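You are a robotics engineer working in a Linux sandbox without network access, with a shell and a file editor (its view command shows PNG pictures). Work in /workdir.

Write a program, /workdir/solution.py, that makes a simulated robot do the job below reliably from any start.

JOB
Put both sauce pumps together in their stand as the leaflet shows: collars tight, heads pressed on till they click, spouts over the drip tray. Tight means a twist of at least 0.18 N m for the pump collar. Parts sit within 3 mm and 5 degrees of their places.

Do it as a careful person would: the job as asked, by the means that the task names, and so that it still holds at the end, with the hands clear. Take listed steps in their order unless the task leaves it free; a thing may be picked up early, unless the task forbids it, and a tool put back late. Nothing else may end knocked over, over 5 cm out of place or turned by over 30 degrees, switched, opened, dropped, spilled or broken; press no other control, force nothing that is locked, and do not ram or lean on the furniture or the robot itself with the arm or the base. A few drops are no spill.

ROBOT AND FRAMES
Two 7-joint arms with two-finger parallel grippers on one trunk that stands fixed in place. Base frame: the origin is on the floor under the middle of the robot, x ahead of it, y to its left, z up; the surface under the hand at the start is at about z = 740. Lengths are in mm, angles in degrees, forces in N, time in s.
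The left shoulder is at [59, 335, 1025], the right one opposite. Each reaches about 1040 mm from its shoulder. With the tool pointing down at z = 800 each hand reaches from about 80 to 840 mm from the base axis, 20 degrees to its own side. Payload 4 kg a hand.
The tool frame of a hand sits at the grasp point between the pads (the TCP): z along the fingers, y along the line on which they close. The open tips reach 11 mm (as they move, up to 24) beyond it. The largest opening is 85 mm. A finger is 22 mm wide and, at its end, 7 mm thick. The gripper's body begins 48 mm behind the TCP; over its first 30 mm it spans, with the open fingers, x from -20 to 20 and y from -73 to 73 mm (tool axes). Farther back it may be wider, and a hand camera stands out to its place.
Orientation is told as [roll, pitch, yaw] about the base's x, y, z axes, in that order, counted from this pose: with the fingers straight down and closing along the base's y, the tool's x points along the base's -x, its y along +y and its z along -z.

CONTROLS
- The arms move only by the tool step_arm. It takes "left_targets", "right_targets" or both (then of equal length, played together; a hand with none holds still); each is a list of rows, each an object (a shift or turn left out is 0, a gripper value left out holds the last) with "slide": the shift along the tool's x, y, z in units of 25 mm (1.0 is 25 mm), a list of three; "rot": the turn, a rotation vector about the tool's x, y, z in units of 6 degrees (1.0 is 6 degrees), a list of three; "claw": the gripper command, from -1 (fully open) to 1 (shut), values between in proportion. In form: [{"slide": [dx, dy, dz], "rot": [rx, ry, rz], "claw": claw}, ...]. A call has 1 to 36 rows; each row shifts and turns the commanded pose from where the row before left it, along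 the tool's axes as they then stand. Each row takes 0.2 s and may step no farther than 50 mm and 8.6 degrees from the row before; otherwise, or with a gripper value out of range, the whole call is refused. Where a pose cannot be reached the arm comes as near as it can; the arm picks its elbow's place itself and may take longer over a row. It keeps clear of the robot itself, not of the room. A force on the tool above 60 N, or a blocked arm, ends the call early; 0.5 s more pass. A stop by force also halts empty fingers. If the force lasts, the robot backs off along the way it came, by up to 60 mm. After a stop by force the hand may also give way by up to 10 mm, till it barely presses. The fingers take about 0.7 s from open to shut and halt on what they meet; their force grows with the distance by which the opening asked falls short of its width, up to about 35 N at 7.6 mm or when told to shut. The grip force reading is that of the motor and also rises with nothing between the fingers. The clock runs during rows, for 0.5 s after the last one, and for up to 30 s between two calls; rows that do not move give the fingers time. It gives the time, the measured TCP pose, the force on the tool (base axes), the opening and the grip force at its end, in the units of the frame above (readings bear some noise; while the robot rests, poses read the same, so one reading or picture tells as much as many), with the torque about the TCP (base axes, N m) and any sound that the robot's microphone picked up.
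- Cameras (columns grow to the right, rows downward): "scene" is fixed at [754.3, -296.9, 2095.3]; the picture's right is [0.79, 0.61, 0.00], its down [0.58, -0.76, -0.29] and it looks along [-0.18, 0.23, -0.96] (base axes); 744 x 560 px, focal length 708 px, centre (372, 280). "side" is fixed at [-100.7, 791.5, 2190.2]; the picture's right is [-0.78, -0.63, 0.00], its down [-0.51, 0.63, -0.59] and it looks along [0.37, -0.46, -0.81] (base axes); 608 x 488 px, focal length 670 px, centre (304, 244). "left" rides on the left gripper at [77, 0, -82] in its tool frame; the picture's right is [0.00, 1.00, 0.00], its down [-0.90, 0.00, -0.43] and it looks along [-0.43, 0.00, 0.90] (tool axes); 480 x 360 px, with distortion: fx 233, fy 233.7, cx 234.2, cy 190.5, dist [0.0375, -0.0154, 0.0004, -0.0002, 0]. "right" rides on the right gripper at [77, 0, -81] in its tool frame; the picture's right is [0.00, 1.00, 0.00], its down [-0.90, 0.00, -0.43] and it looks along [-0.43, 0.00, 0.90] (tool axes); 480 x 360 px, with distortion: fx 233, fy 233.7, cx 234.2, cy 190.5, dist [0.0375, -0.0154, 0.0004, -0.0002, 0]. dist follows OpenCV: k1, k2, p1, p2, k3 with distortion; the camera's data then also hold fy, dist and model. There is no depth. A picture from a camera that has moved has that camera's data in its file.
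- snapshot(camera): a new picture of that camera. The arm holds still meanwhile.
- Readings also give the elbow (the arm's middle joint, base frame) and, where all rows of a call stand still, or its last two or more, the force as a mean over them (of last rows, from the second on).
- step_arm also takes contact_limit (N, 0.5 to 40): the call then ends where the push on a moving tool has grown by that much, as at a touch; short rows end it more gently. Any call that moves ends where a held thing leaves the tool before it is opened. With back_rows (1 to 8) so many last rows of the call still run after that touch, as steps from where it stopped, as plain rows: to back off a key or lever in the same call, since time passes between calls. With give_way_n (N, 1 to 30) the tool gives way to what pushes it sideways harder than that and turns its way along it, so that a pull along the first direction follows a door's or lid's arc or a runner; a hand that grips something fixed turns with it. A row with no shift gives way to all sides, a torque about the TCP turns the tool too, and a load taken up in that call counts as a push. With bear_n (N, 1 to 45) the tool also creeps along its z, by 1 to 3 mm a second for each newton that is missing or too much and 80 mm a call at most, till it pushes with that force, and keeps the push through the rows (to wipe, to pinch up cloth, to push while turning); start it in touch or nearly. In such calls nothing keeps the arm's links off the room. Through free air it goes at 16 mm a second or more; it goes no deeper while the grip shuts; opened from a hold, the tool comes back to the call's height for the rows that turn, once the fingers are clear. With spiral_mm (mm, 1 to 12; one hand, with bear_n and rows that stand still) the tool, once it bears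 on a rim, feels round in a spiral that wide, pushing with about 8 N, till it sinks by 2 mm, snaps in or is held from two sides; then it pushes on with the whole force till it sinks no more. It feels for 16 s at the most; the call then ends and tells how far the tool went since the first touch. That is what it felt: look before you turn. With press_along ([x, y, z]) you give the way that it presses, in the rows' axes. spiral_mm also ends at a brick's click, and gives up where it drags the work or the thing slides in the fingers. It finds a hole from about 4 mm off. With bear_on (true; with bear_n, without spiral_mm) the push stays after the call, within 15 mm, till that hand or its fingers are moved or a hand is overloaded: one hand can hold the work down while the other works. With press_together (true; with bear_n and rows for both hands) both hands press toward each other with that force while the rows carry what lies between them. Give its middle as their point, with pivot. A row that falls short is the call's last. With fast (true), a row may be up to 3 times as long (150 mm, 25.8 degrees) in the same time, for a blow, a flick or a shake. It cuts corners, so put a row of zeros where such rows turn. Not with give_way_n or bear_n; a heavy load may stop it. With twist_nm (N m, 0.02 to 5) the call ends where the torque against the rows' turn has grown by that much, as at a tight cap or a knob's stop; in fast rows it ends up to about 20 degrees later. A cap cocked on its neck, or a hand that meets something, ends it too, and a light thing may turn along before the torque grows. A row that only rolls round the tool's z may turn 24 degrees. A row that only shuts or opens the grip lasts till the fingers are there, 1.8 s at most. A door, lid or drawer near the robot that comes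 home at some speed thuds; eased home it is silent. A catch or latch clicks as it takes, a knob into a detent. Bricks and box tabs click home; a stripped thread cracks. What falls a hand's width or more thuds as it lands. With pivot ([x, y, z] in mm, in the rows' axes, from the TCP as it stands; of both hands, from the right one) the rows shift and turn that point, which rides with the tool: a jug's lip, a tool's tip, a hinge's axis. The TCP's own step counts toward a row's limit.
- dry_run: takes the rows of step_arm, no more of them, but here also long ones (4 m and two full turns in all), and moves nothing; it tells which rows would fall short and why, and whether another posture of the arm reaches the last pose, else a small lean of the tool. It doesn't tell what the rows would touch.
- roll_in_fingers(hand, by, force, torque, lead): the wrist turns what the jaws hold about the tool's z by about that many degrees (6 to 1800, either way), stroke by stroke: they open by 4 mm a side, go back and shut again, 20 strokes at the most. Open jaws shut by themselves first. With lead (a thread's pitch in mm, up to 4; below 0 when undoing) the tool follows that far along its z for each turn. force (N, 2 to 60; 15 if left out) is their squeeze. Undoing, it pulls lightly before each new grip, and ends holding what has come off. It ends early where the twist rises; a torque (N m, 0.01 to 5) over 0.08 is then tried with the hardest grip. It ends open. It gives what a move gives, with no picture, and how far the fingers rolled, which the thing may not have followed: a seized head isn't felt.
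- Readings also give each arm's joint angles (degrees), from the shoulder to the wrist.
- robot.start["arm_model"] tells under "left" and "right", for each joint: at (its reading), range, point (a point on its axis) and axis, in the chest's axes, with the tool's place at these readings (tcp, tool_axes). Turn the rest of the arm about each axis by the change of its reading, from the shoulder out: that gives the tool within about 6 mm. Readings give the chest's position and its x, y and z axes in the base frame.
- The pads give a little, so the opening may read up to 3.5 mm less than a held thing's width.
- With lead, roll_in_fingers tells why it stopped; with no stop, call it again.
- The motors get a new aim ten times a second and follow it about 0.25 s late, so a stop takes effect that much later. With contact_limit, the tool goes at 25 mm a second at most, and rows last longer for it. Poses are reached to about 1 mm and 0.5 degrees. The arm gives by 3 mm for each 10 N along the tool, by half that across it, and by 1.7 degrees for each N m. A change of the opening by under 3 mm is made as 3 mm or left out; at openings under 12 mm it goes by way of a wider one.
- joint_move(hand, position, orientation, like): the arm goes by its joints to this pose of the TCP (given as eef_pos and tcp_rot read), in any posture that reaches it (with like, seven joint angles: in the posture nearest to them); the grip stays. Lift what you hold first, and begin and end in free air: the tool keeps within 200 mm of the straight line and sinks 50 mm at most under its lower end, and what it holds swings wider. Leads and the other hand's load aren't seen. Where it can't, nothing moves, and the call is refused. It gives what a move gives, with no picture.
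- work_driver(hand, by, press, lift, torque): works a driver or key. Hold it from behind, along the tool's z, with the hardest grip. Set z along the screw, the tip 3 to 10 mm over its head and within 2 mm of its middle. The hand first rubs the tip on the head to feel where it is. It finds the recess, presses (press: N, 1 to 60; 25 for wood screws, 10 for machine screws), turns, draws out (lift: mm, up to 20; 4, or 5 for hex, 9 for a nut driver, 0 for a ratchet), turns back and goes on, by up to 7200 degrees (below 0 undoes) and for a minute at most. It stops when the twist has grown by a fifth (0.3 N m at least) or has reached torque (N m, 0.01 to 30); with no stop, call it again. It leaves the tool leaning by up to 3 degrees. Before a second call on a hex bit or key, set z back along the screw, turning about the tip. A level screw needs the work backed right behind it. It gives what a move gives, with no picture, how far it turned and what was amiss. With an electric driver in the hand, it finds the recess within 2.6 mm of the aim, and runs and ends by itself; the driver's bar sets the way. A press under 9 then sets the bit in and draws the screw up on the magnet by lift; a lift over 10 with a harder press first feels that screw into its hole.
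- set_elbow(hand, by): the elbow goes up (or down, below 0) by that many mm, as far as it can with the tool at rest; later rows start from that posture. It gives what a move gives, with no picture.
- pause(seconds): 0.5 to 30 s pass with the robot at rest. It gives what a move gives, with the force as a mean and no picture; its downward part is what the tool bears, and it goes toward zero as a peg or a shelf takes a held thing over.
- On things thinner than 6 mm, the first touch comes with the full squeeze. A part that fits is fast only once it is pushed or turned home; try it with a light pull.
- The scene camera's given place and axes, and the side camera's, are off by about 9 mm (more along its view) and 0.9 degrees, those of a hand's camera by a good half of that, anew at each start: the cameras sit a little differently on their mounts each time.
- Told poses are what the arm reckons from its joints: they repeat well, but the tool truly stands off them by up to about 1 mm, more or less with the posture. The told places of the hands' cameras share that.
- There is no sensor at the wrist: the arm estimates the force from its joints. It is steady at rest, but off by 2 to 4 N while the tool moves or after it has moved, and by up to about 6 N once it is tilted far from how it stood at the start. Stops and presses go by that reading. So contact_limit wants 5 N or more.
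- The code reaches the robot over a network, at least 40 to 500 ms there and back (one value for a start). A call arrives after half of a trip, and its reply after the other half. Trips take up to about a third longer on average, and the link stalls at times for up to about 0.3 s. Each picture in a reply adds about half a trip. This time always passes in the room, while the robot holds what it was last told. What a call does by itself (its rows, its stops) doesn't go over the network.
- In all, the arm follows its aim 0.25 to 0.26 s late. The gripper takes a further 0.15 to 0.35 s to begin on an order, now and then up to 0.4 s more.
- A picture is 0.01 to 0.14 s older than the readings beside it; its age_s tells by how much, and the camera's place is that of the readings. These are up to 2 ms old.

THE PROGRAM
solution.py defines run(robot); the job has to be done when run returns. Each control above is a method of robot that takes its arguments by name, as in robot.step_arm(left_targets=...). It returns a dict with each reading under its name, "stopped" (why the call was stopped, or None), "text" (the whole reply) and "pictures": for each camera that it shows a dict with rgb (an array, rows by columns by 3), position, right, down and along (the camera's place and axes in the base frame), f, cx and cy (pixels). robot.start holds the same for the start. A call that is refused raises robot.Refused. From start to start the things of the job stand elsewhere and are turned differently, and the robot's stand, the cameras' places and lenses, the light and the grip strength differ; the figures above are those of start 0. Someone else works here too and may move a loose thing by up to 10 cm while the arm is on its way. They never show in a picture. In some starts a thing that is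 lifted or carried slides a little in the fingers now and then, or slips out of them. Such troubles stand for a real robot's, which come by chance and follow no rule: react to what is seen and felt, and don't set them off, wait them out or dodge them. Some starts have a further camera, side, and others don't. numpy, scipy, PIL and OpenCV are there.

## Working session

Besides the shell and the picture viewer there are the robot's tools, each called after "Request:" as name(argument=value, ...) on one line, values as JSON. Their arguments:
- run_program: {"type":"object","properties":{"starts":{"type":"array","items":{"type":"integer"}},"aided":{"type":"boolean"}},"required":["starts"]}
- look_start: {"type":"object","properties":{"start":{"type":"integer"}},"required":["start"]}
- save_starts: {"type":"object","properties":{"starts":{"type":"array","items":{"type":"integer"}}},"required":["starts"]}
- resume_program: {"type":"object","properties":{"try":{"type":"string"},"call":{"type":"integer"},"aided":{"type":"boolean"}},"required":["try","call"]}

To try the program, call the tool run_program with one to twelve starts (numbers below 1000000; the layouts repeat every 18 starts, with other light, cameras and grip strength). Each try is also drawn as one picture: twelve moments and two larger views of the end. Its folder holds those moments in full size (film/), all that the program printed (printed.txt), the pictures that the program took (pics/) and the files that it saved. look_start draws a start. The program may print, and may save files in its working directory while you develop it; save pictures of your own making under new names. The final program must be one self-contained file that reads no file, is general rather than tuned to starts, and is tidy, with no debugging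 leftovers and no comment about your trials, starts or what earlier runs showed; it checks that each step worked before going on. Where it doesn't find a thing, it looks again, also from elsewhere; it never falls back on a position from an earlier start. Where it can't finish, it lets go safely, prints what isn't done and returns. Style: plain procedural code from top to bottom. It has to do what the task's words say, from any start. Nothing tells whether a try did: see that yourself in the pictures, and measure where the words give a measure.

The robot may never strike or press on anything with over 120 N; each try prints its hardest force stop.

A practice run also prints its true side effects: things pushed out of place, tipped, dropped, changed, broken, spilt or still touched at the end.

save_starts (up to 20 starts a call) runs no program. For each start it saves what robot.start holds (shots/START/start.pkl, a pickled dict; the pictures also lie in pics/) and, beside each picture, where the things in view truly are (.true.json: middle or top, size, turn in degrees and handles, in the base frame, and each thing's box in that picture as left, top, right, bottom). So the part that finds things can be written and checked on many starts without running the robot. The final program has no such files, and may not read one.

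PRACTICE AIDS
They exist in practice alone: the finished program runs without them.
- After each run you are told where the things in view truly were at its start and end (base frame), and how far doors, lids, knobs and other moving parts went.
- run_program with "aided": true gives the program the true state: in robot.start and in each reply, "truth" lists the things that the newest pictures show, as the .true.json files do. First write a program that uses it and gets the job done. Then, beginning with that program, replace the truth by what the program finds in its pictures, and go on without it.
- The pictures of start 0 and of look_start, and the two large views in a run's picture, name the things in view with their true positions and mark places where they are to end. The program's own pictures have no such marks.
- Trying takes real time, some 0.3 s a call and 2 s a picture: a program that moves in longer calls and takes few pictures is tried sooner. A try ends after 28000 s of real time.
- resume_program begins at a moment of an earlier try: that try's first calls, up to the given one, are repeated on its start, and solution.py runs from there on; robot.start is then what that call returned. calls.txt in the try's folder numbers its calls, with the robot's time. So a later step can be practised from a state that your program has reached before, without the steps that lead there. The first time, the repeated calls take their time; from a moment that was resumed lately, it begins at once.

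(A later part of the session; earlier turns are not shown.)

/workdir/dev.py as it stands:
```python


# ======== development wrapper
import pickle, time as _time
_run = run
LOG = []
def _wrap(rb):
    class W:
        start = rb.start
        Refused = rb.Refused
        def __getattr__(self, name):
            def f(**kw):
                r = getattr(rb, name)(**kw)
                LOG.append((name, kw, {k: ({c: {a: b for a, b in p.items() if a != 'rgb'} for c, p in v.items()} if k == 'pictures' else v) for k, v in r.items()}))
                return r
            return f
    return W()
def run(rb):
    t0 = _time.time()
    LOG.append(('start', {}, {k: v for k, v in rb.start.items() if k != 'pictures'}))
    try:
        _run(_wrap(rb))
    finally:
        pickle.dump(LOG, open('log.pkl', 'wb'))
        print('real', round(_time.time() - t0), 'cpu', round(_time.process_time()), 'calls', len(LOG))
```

```bash
cd /workdir && ls -la . src && wc src/*.py dev.py
```

```text
.:
total 3868
drwxr-xr-x  8 agent agent    4096 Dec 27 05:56 .
drwxr-xr-x 22 root  root     4096 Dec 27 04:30 ..
-rw-r--r--  1 agent agent   94162 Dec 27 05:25 bodies.pkl
-rw-r--r--  1 agent agent     700 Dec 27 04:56 body.py
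-rw-r--r--  1 agent agent    8989 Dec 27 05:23 cal.pkl
-rw-r--r--  1 agent agent 3601243 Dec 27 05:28 col.pkl
-rw-r--r--  1 agent agent     814 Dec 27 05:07 dev.py
-rw-r--r--  1 agent agent    1587 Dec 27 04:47 g1.pkl
-rw-r--r--  1 agent agent    1106 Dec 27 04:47 g1.py
-rw-r--r--  1 agent agent    1019 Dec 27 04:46 g2.py
-rw-r--r--  1 agent agent    4077 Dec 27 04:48 g3.pkl
-rw-r--r--  1 agent agent    2382 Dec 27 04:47 g3.py
-rw-r--r--  1 agent agent     773 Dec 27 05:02 g4.py
-rw-r--r--  1 agent agent    4269 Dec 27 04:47 geo.py
-rw-r--r--  1 agent agent    1726 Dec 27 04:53 lib0.py
-rw-r--r--  1 agent agent    1208 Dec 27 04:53 lib1.py
-rw-r--r--  1 agent agent     419 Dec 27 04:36 mont.py
-rw-r--r--  1 agent agent    2425 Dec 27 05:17 off.py
-rw-r--r--  1 agent agent    1138 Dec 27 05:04 ortho.py
-rw-r--r--  1 agent agent     187 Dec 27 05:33 par.sh
drwxr-xr-x  2 agent agent    4096 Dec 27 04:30 pics
-rw-r--r--  1 agent agent   62599 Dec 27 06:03 prog.py
-rw-r--r--  1 agent agent    2149 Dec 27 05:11 rec.py
drwxr-xr-x 31 agent agent    4096 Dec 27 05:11 runs
drwxr-xr-x 20 agent agent    4096 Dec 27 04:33 shots
-rw-r--r--  1 agent agent    7963 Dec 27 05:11 solution.py
drwxr-xr-x  2 agent agent    4096 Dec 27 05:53 src
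drwxr-xr-x  3 agent agent    4096 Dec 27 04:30 start0
-rw-r--r--  1 agent agent     681 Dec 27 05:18 t1.py
-rw-r--r--  1 agent agent    1897 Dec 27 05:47 t10.py
-rw-r--r--  1 agent agent     427 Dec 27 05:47 t11.py
-rw-r--r--  1 agent agent     412 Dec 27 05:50 t12.py
-rw-r--r--  1 agent agent    1435 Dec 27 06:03 t13.py
-rw-r--r--  1 agent agent    2273 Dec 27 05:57 t14.py
-rw-r--r--  1 agent agent    1112 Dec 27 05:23 t2.py
-rw-r--r--  1 agent agent    1393 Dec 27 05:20 t3.py
-rw-r--r--  1 agent agent    1044 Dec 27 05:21 t4.py
-rw-r--r--  1 agent agent    2719 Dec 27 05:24 t5.py
-rw-r--r--  1 agent agent     215 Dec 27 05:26 t6.py
-rw-r--r--  1 agent agent    1512 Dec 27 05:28 t7.py
-rw-r--r--  1 agent agent     531 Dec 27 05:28 t8.py
-rw-r--r--  1 agent agent    1189 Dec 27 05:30 t9.py
drwxr-xr-x  2 agent agent    4096 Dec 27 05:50 v
-rw-r--r--  1 agent agent    5836 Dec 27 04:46 vis.py

src:
total 84
drwxr-xr-x 2 agent agent  4096 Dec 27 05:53 .
drwxr-xr-x 8 agent agent  4096 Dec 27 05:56 ..
-rw-r--r-- 1 agent agent  1616 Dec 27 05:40 a_base.py
-rw-r--r-- 1 agent agent  4312 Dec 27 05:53 b_arm.py
-rw-r--r-- 1 agent agent  9158 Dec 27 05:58 c_shape.py
-rw-r--r-- 1 agent agent  8975 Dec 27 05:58 d_see.py
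-rw-r--r-- 1 agent agent 11418 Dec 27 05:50 e_find.py
-rw-r--r-- 1 agent agent 11123 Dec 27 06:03 f_plan.py
-rw-r--r-- 1 agent agent 15990 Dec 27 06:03 g_job.py
   70   216  1616 src/a_base.py
  109   607  4312 src/b_arm.py
  172  1254  9158 src/c_shape.py
  171  1189  8975 src/d_see.py
  235  1503 11418 src/e_find.py
  225  1508 11123 src/f_plan.py
  393  2001 15990 src/g_job.py
   25   103   814 dev.py
 1400  8381 63406 total
```

```bash
cd /workdir && cat src/a_base.py src/b_arm.py src/c_shape.py
```

```text
"""Assembles the two sauce pumps in their stand, in the order of the leaflet.

Parts are found and measured by fitting their outlines to pictures of the hand cameras.
Lengths are in mm, angles in degrees; a pose is a 4 x 4 matrix in the base frame.
"""
import itertools

import cv2
import numpy as np
from scipy.spatial import cKDTree
from scipy.spatial.transform import Rotation

X, Y, Z = np.eye(3)
inv = np.linalg.inv
norm = np.linalg.norm

HANDS = ('left', 'right')
SIDE = {'left': 1, 'right': -1}
OTHER = {'left': 'right', 'right': 'left'}
TABLE = 740.0


# ---------------------------------------------------------------- poses

def unit(v):
    return v / (norm(v, axis=-1, keepdims=True) + 1e-12)


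def shift(x=0.0, y=0.0, z=0.0):
    T = np.eye(4)
    T[:3, 3] = x, y, z
    return T


def turn(axis, degrees):
    T = np.eye(4)
    T[:3, :3] = cv2.Rodrigues(np.radians(degrees) * np.asarray(axis, float))[0]
    return T


def frame(x_axis, z_axis, origin):
    T = shift(*origin)
    T[:3, :3] = np.stack([x_axis, np.cross(z_axis, x_axis), z_axis], 1)
    return T


def nudge(d):
    """The pose of a small motion: three shifts, then a rotation vector in degrees."""
    return shift(*d[:3]) @ turn(d[3:], 1)


def motion(T):
    """The inverse of nudge."""
    return np.r_[T[:3, 3], Rotation.from_matrix(T[:3, :3]).as_rotvec(degrees=True)]


def apply(T, points):
    return points @ T[:3, :3].T + T[:3, 3]


def angle(a, b):
    return np.degrees(np.arccos(np.clip(unit(a) @ unit(b), -1, 1)))


def lattice(*ranges):
    return np.array(list(itertools.product(*ranges)), float)


DOWN = turn(Y, 180)

# ---------------------------------------------------------------- arms

robot = None
reading = {}    # the newest readings
aim = {}        # the pose that each hand has been told to take
replies = []    # the text of every reply


def call(name, **arguments):
    reading.update(getattr(robot, name)(**arguments))
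    replies.append(reading['text'])
    return reading


def tool(hand):
    T = shift(*reading[hand + '_eef_pos'])
    T[:3, :3] = Rotation.from_euler('xyz', reading[hand + '_tcp_rot'], degrees=True).as_matrix()
    return T @ DOWN


def forearm(hand, point, along):
    """Wrist, stretch of the arm and direction of the forearm, with the elbow up."""
    shoulder = np.array([59, 335 * SIDE[hand], 1025])
    wrist = point - 309.5 * along
    stretch = norm(wrist - shoulder)
    out = unit(wrist - shoulder)
    ahead = min((421 ** 2 - 314.5 ** 2 + stretch ** 2) / (2 * stretch), 420)
    elbow = shoulder + ahead * out + np.sqrt(421 ** 2 - ahead ** 2) * unit(Z - out[2] * out)
    return wrist, stretch, unit(wrist - elbow)


def wrist_roll(hand, T):
    hinge = np.cross(forearm(hand, T[:3, 3], T[:3, 2])[2], T[:3, 2]) @ T[:3, :3]
    return (90 - np.degrees(np.arctan2(hinge[1], hinge[0]))) % 360 - 180


def pose_with_roll(hand, point, along, roll):
    hinge = unit(np.cross(forearm(hand, point, along)[2], along))
    return frame(hinge, along, point) @ turn(Z, roll + 90)


def rows_through(start, poses, step=40.0, swing=8.0):
    rows = []
    for goal in poses:
        d = motion(inv(start) @ goal)
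        count = int(max(1, np.ceil(norm(d[:3]) / step), np.ceil(norm(d[3:]) / swing)))
        for i in range(count):
            slide = d[:3] @ turn(d[3:], i / count)[:3, :3] / count
            rows.append({'slide': (slide / 25).tolist(), 'rot': (d[3:] / count / 6).tolist()})
        start = goal
    return rows


def move(hand, *poses, step=40.0, **options):
    """Goes through the poses on straight lines; returns why the arm stopped early, or None."""
    rows = rows_through(aim[hand], poses, step) + [{}]
    for i in range(0, len(rows), 36):
        stopped = call('step_arm', **{hand + '_targets': rows[i:i + 36]}, **options)['stopped']
        if stopped:
            break
    error = motion(inv(poses[-1]) @ tool(hand))
    if stopped or 'bear_n' in options or norm(error[:3]) > 3 or norm(error[3:]) > 2:
        aim[hand] = tool(hand)
    else:
        aim[hand] = poses[-1] @ nudge(0.3 * error)
    return stopped


def set_fingers(hand, width):
    call('step_arm', **{hand + '_targets': [{'claw': float(np.clip(1 - 2 * width / 85, -1, 1))}, {}]})
    return reading[hand + '_width']


def sweep(hand, start, goal, roll=None):
    """Poses on the straight way to a goal, turning the way round that the wrist allows; roll is its angle at the start."""
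    rolls = wrist_roll(hand, start), wrist_roll(hand, goal)
    if roll is not None:
        rolls = rolls[0] + 360 * round((roll - rolls[0]) / 360), rolls[1]
    count = int(1 + max(norm(goal[:3, 3] - start[:3, 3]) / 34, abs(rolls[1] - rolls[0]) / 6.5,
                        angle(start[:3, 2], goal[:3, 2]) / 5))
    return [pose_with_roll(hand, start[:3, 3] * (1 - t) + goal[:3, 3] * t,
                           unit(start[:3, 2] * (1 - t) + goal[:3, 2] * t), rolls[0] * (1 - t) + rolls[1] * t)
            for t in np.arange(1, count + 1) / count]


def strain(hand, T):
    """How near a pose lies to the limits of the arm; infinite beyond them."""
    _, stretch, direction = forearm(hand, T[:3, 3], T[:3, 2])
    bend = angle(direction, T[:3, 2])
    if not 280 < stretch < 728 or bend > 106:
        return np.inf
    roll = abs(wrist_roll(hand, T))
    over = np.array([(stretch - 680) / 25, (bend - 85) / 10, (35 - bend) / 12, (roll - 100) / 25])
    return np.inf if roll > 160 else (over.clip(0) ** 2).sum()


def in_reach(hand, poses):
    rows = rows_through(aim[hand], poses, 5000, 360)
    return 'fall short' not in robot.dry_run(**{hand + '_targets': rows})['text']


def keep_elbow_up(hand):
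    T = tool(hand)
    wrist, _, direction = forearm(hand, T[:3, 3], T[:3, 2])
    off = np.array(reading[hand + '_elbow']) - (wrist - 314.5 * direction)
    if norm(off) > 70 or off[1] * SIDE[hand] > 40:
        call('set_elbow', hand=hand, by=max(-off[2], 0) + 10)
        aim[hand] = tool(hand)

# ---------------------------------------------------------------- shapes

def box(width, depth, bottom, top, x=0.0, y=0.0, edges='tbs', hole=None):
    """A solid; edges names those that show in pictures: top, bottom, sides."""
    return dict(T=shift(x, y, (bottom + top) / 2), half=np.array([width, depth, top - bottom]) / 2,
                round=False, edges=edges, hole=hole)


def rod(radius, bottom, top, x=0.0, y=0.0, edges='tbs', hole=None):
    return dict(box(2 * radius, 2 * radius, bottom, top, x, y, edges, hole), round=True)


def pipe(radius, start, end):
    start, end = np.array(start, float), np.array(end, float)
    return dict(rod(radius, 0, norm(end - start), edges='s'), T=frame(X, unit(end - start), (start + end) / 2))


def rectangle(width, depth, z, x, y):
    return box(width, depth, z, z, x, y, 't')


def line(a, b, gap):
    count = max(2, int(norm(b - a) / gap))
    return a + np.outer(np.arange(count) + 0.5, b - a) / count, np.tile(unit(b - a), (count, 1))


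def creases(solid, gap):
    """Points on the sharp edges of a solid, with the directions of these edges."""
    a, b, c = solid['half']
    levels = [z for z, name in ((c, 't'), (-c, 'b')) if name in solid['edges']]
    pieces = []
    if solid['round']:
        t = np.linspace(0, 2 * np.pi, max(12, int(2 * np.pi * a / gap)), endpoint=False)
        ring = np.c_[np.cos(t), np.sin(t), 0 * t]
        pieces += [(a * ring + z * Z, np.cross(Z, ring)) for z in levels]
    else:
        corners = np.array([[a, b, 0], [-a, b, 0], [-a, -b, 0], [a, -b, 0]])
        for i, corner in enumerate(corners):
            pieces += [line(corner + z * Z, corners[i - 1] + z * Z, gap) for z in levels]
            if 's' in solid['edges']:
                pieces.append(line(corner - c * Z, corner + c * Z, gap))
    return [(apply(solid['T'], p), t @ solid['T'][:3, :3].T) for p, t in pieces]


def filling(solid, gap, inset):
    """A lattice of points through a solid, kept back from its outer faces by inset."""
    half = np.maximum(solid['half'] - inset, 0)
    steps = [np.linspace(-h, h, 1 + int(np.ceil(2 * h / gap))) for h in half]
    points = np.stack(np.meshgrid(*steps), -1).reshape(-1, 3)
    if solid['round']:
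        points[:, :2] *= (abs(points[:, :2]).max(1) / (norm(points[:, :2], axis=1) + 1e-9))[:, None]
    points = apply(solid['T'], points)
    if solid['hole']:
        hole = solid['hole']
        local = abs(apply(inv(hole['T']), points)) / (hole['half'] + 1e-6)
        across = norm(local[:, :2], axis=1) if hole['round'] else local[:, :2].max(1)
        points = points[(across >= 1) | (local[:, 2] > 1)]
    return points


def spread(points, count=60):
    """So many of the points, each as far as can be from those before it."""
    chosen, distance = [0], np.inf
    while len(chosen) < count:
        distance = np.minimum(distance, norm(points - points[chosen[-1]], axis=1))
        chosen.append(distance.argmax())
    return points[chosen]


def shape(solids, gap=2.0, ball=False):
    holes = [s['hole'] or box(0, 0, 0, 0) for s in solids]
    pieces = [piece for s in solids for q in (s, s['hole']) if q for piece in creases(q, gap)]
    both = solids + holes
    inside = np.vstack([filling(s, max(3, s['half'].max() / 12), 2) for s in solids])
    whole = np.vstack([filling(s, max(5, s['half'].max() / 7), 0) for s in solids])
    return dict(solids=solids, gap=gap, ball=ball, creases=pieces,
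                into=inv(np.array([s['T'] for s in both])), half=np.array([s['half'] for s in both]),
                round=np.array([s['round'] for s in both]),
                inside=spread(inside), bulk=whole, middle=whole.mean(0),
                corners=np.vstack([apply(s['T'], s['half'] * lattice(*[(-1, 1)] * 3)) for s in solids]))


def hidden(model, points, eye):
    """Which points the model hides from the eye; both are given in the model's frame."""
    count = len(model['solids'])
    half = (model['half'] + np.repeat([-0.08, 0.08], count)[:, None]).clip(0)[:, None]
    p = points @ model['into'][:, :3, :3].transpose(0, 2, 1) + model['into'][:, None, :3, 3]
    d = (model['into'][:, :3, :3] @ eye + model['into'][:, :3, 3])[:, None] - p + 1e-9
    near, far = -p / d - half / abs(d), -p / d + half / abs(d)
    a = d[..., 0] ** 2 + d[..., 1] ** 2
    b = (p[..., 0] * d[..., 0] + p[..., 1] * d[..., 1]) / a
    root = np.sqrt((b * b - (p[..., 0] ** 2 + p[..., 1] ** 2 - half[..., 0] ** 2) / a).clip(0))
    circle = model['round'][:, None]
    enter = np.maximum(np.where(circle, -b - root, np.maximum(near[..., 0], near[..., 1])), near[..., 2]).clip(0)
    leave = np.minimum(np.where(circle, -b + root, np.minimum(far[..., 0], far[..., 1])), far[..., 2]).clip(None, 1)
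    in_hole = np.minimum(leave[:count], leave[count:]) - np.maximum(enter[:count], enter[count:])
    return (leave[:count] - enter[:count] - in_hole.clip(0) > 1e-4).any(0)


def clearance(model, points):
    """How far each of the points, given in the model's frame, lies outside it; holes count as filled."""
    count = len(model['solids'])
    p = abs(points @ model['into'][:count, :3, :3].transpose(0, 2, 1) + model['into'][:count, None, :3, 3])
    p[model['round'][:count], :, :2] = norm(p[model['round'][:count], :, :2], axis=2, keepdims=True) * [1, 0]
    p -= model['half'][:count, None]
    return (norm(p.clip(0), axis=2) + p.max(2).clip(None, 0)).min(0)


def outline(model, eye):
    """The model's edges as the eye sees them: points and directions."""
    if model['ball']:
        along = unit(eye)
        facing = frame(unit(np.cross(along, X + 0.01 * Y)), along, (0, 0, 0))
        return creases(dict(rod(7, 0, 0, edges='t'), T=facing), 1.5)[0]
    pieces = list(model['creases'])
    for solid, into in zip(model['solids'], model['into']):
        if solid['round'] and 's' in solid['edges']:
            radius, _, half = solid['half']
            x, y, _ = apply(into, eye)
            for sign in (1, -1):
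                t = np.arctan2(y, x) + sign * np.arccos(min(1, radius / np.hypot(x, y)))
                ends = apply(solid['T'], np.array([[radius * np.cos(t), radius * np.sin(t), z] for z in (-half, half)]))
                pieces.append(line(*ends, model['gap']))
    points, directions = (np.vstack(column) for column in zip(*pieces))
    seen = ~hidden(model, points, eye)
    return points[seen], directions[seen]


def fingertip(width):
    """How far the fingers reach beyond the TCP."""
    return np.sqrt(57.5 ** 2 - (np.clip(width, 0, 86) / 2 - 5.5) ** 2) - 33


def gripper(shut, opened):
    """The space that the hand takes while its fingers go between two openings; the first nine boxes show in its pictures."""
    tip, inner, outer = fingertip(shut), shut / 2, opened / 2
    back = fingertip(opened)
    fingers = [box(across, outer + out - inner + inward, rear, front, y=side * (outer + out + inner - inward) / 2)
               for across, inward, out, rear, front in ((22, 0, 7, back - 7, tip), (22, 0, 13, back - 38, tip - 7),
                                                        (39, 8, 15, back - 55, tip - 38), (27, 0, 31, back - 68, tip - 44))
               for side in (1, -1)]
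    return fingers + [box(39, 2 * min(outer + 48, 73), -95, back - 68), box(76, 88, -150, -85),
                      box(26, 60, -120, -76, x=-45), box(62, 34, -112, -73, x=69),
                      box(135, 100, -180, -143, x=18), box(104, 104, -370, -150)]


POCKET_X, POCKET_Y, TRAY_Y = 48.0, 37.2, -53.8
JAR = shape([box(54, 74, 0, 78, hole=box(48.7, 69.5, 3, 78))], 3)
SHAPE = {
    'stand': shape([box(181, 163.6, 0, 8.3, edges='t'), rectangle(155.3, 46.5, 12.2, 0, TRAY_Y),
                    box(159.3, 51.4, 8.3, 12.2, 0, TRAY_Y, '', box(151.4, 42.7, 8.3, 12.2, 0, TRAY_Y, 'b'))] +
                   [s for x in (-POCKET_X, POCKET_X) for s in (
                       box(66.1, 86, 8.3, 45, x, POCKET_Y, hole=box(56.2, 76, 8.3, 45, x, POCKET_Y, 'b')),
                       rectangle(59.7, 79.5, 45, x, POCKET_Y), rectangle(65.1, 16.9, 8.4, x, -16.9))], 4),
    'strawberry jar': JAR,
    'chocolate jar': JAR,
    'lid': shape([box(47, 67, 0, 6), box(58, 78, 6, 8.3, edges='tb'), rod(15.6, 8.3, 24, hole=rod(12, 0, 24))]),
    'barrel': shape([rod(10.9, 0, 85), rod(15, 85, 93, hole=rod(8.7, 85, 93, edges='t'))]),
    'ball': shape([rod(6, -5, 5, edges='')], ball=True),
    'plunger': shape([rod(6.4, 0, 13), rod(5.8, 13, 62.8, edges='s'), rod(13.5, 62.8, 66.5),
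                      rod(5.6, 66.5, 91), rod(4, 91, 102)]),
    'collar': shape([rod(21, 0, 26.6, hole=rod(7, 0, 26.6, edges='t'))]),
    'head': shape([rod(11.7, 0, 22), rod(17, 22, 26.3), pipe(3.8, (0, -11.7, 17), (0, -83.6, 14.3)),
                   pipe(3.8, (0, -83.6, 14.3), (0, -85.5, 4.2))]),
    'tray': shape([box(150, 41, 0, 19)], 3),
}
for hand in HANDS:
    out = 65 * SIDE[hand]
    SHAPE[hand + ' mat'] = shape([box(328, 207, 0, 10, edges='t'), rod(9, 10, 14, 15, -out, 't', rod(6, 10, 14, 15, -out, 't')),
                                  rod(16, 10, 38, 15, out, 'ts', rod(12, 10, 38, 15, out, 't')),
                                  rod(12.5, 10, 38, 15, 0, 'ts', rod(8, 10, 38, 15, 0, 't'))], 3)
```

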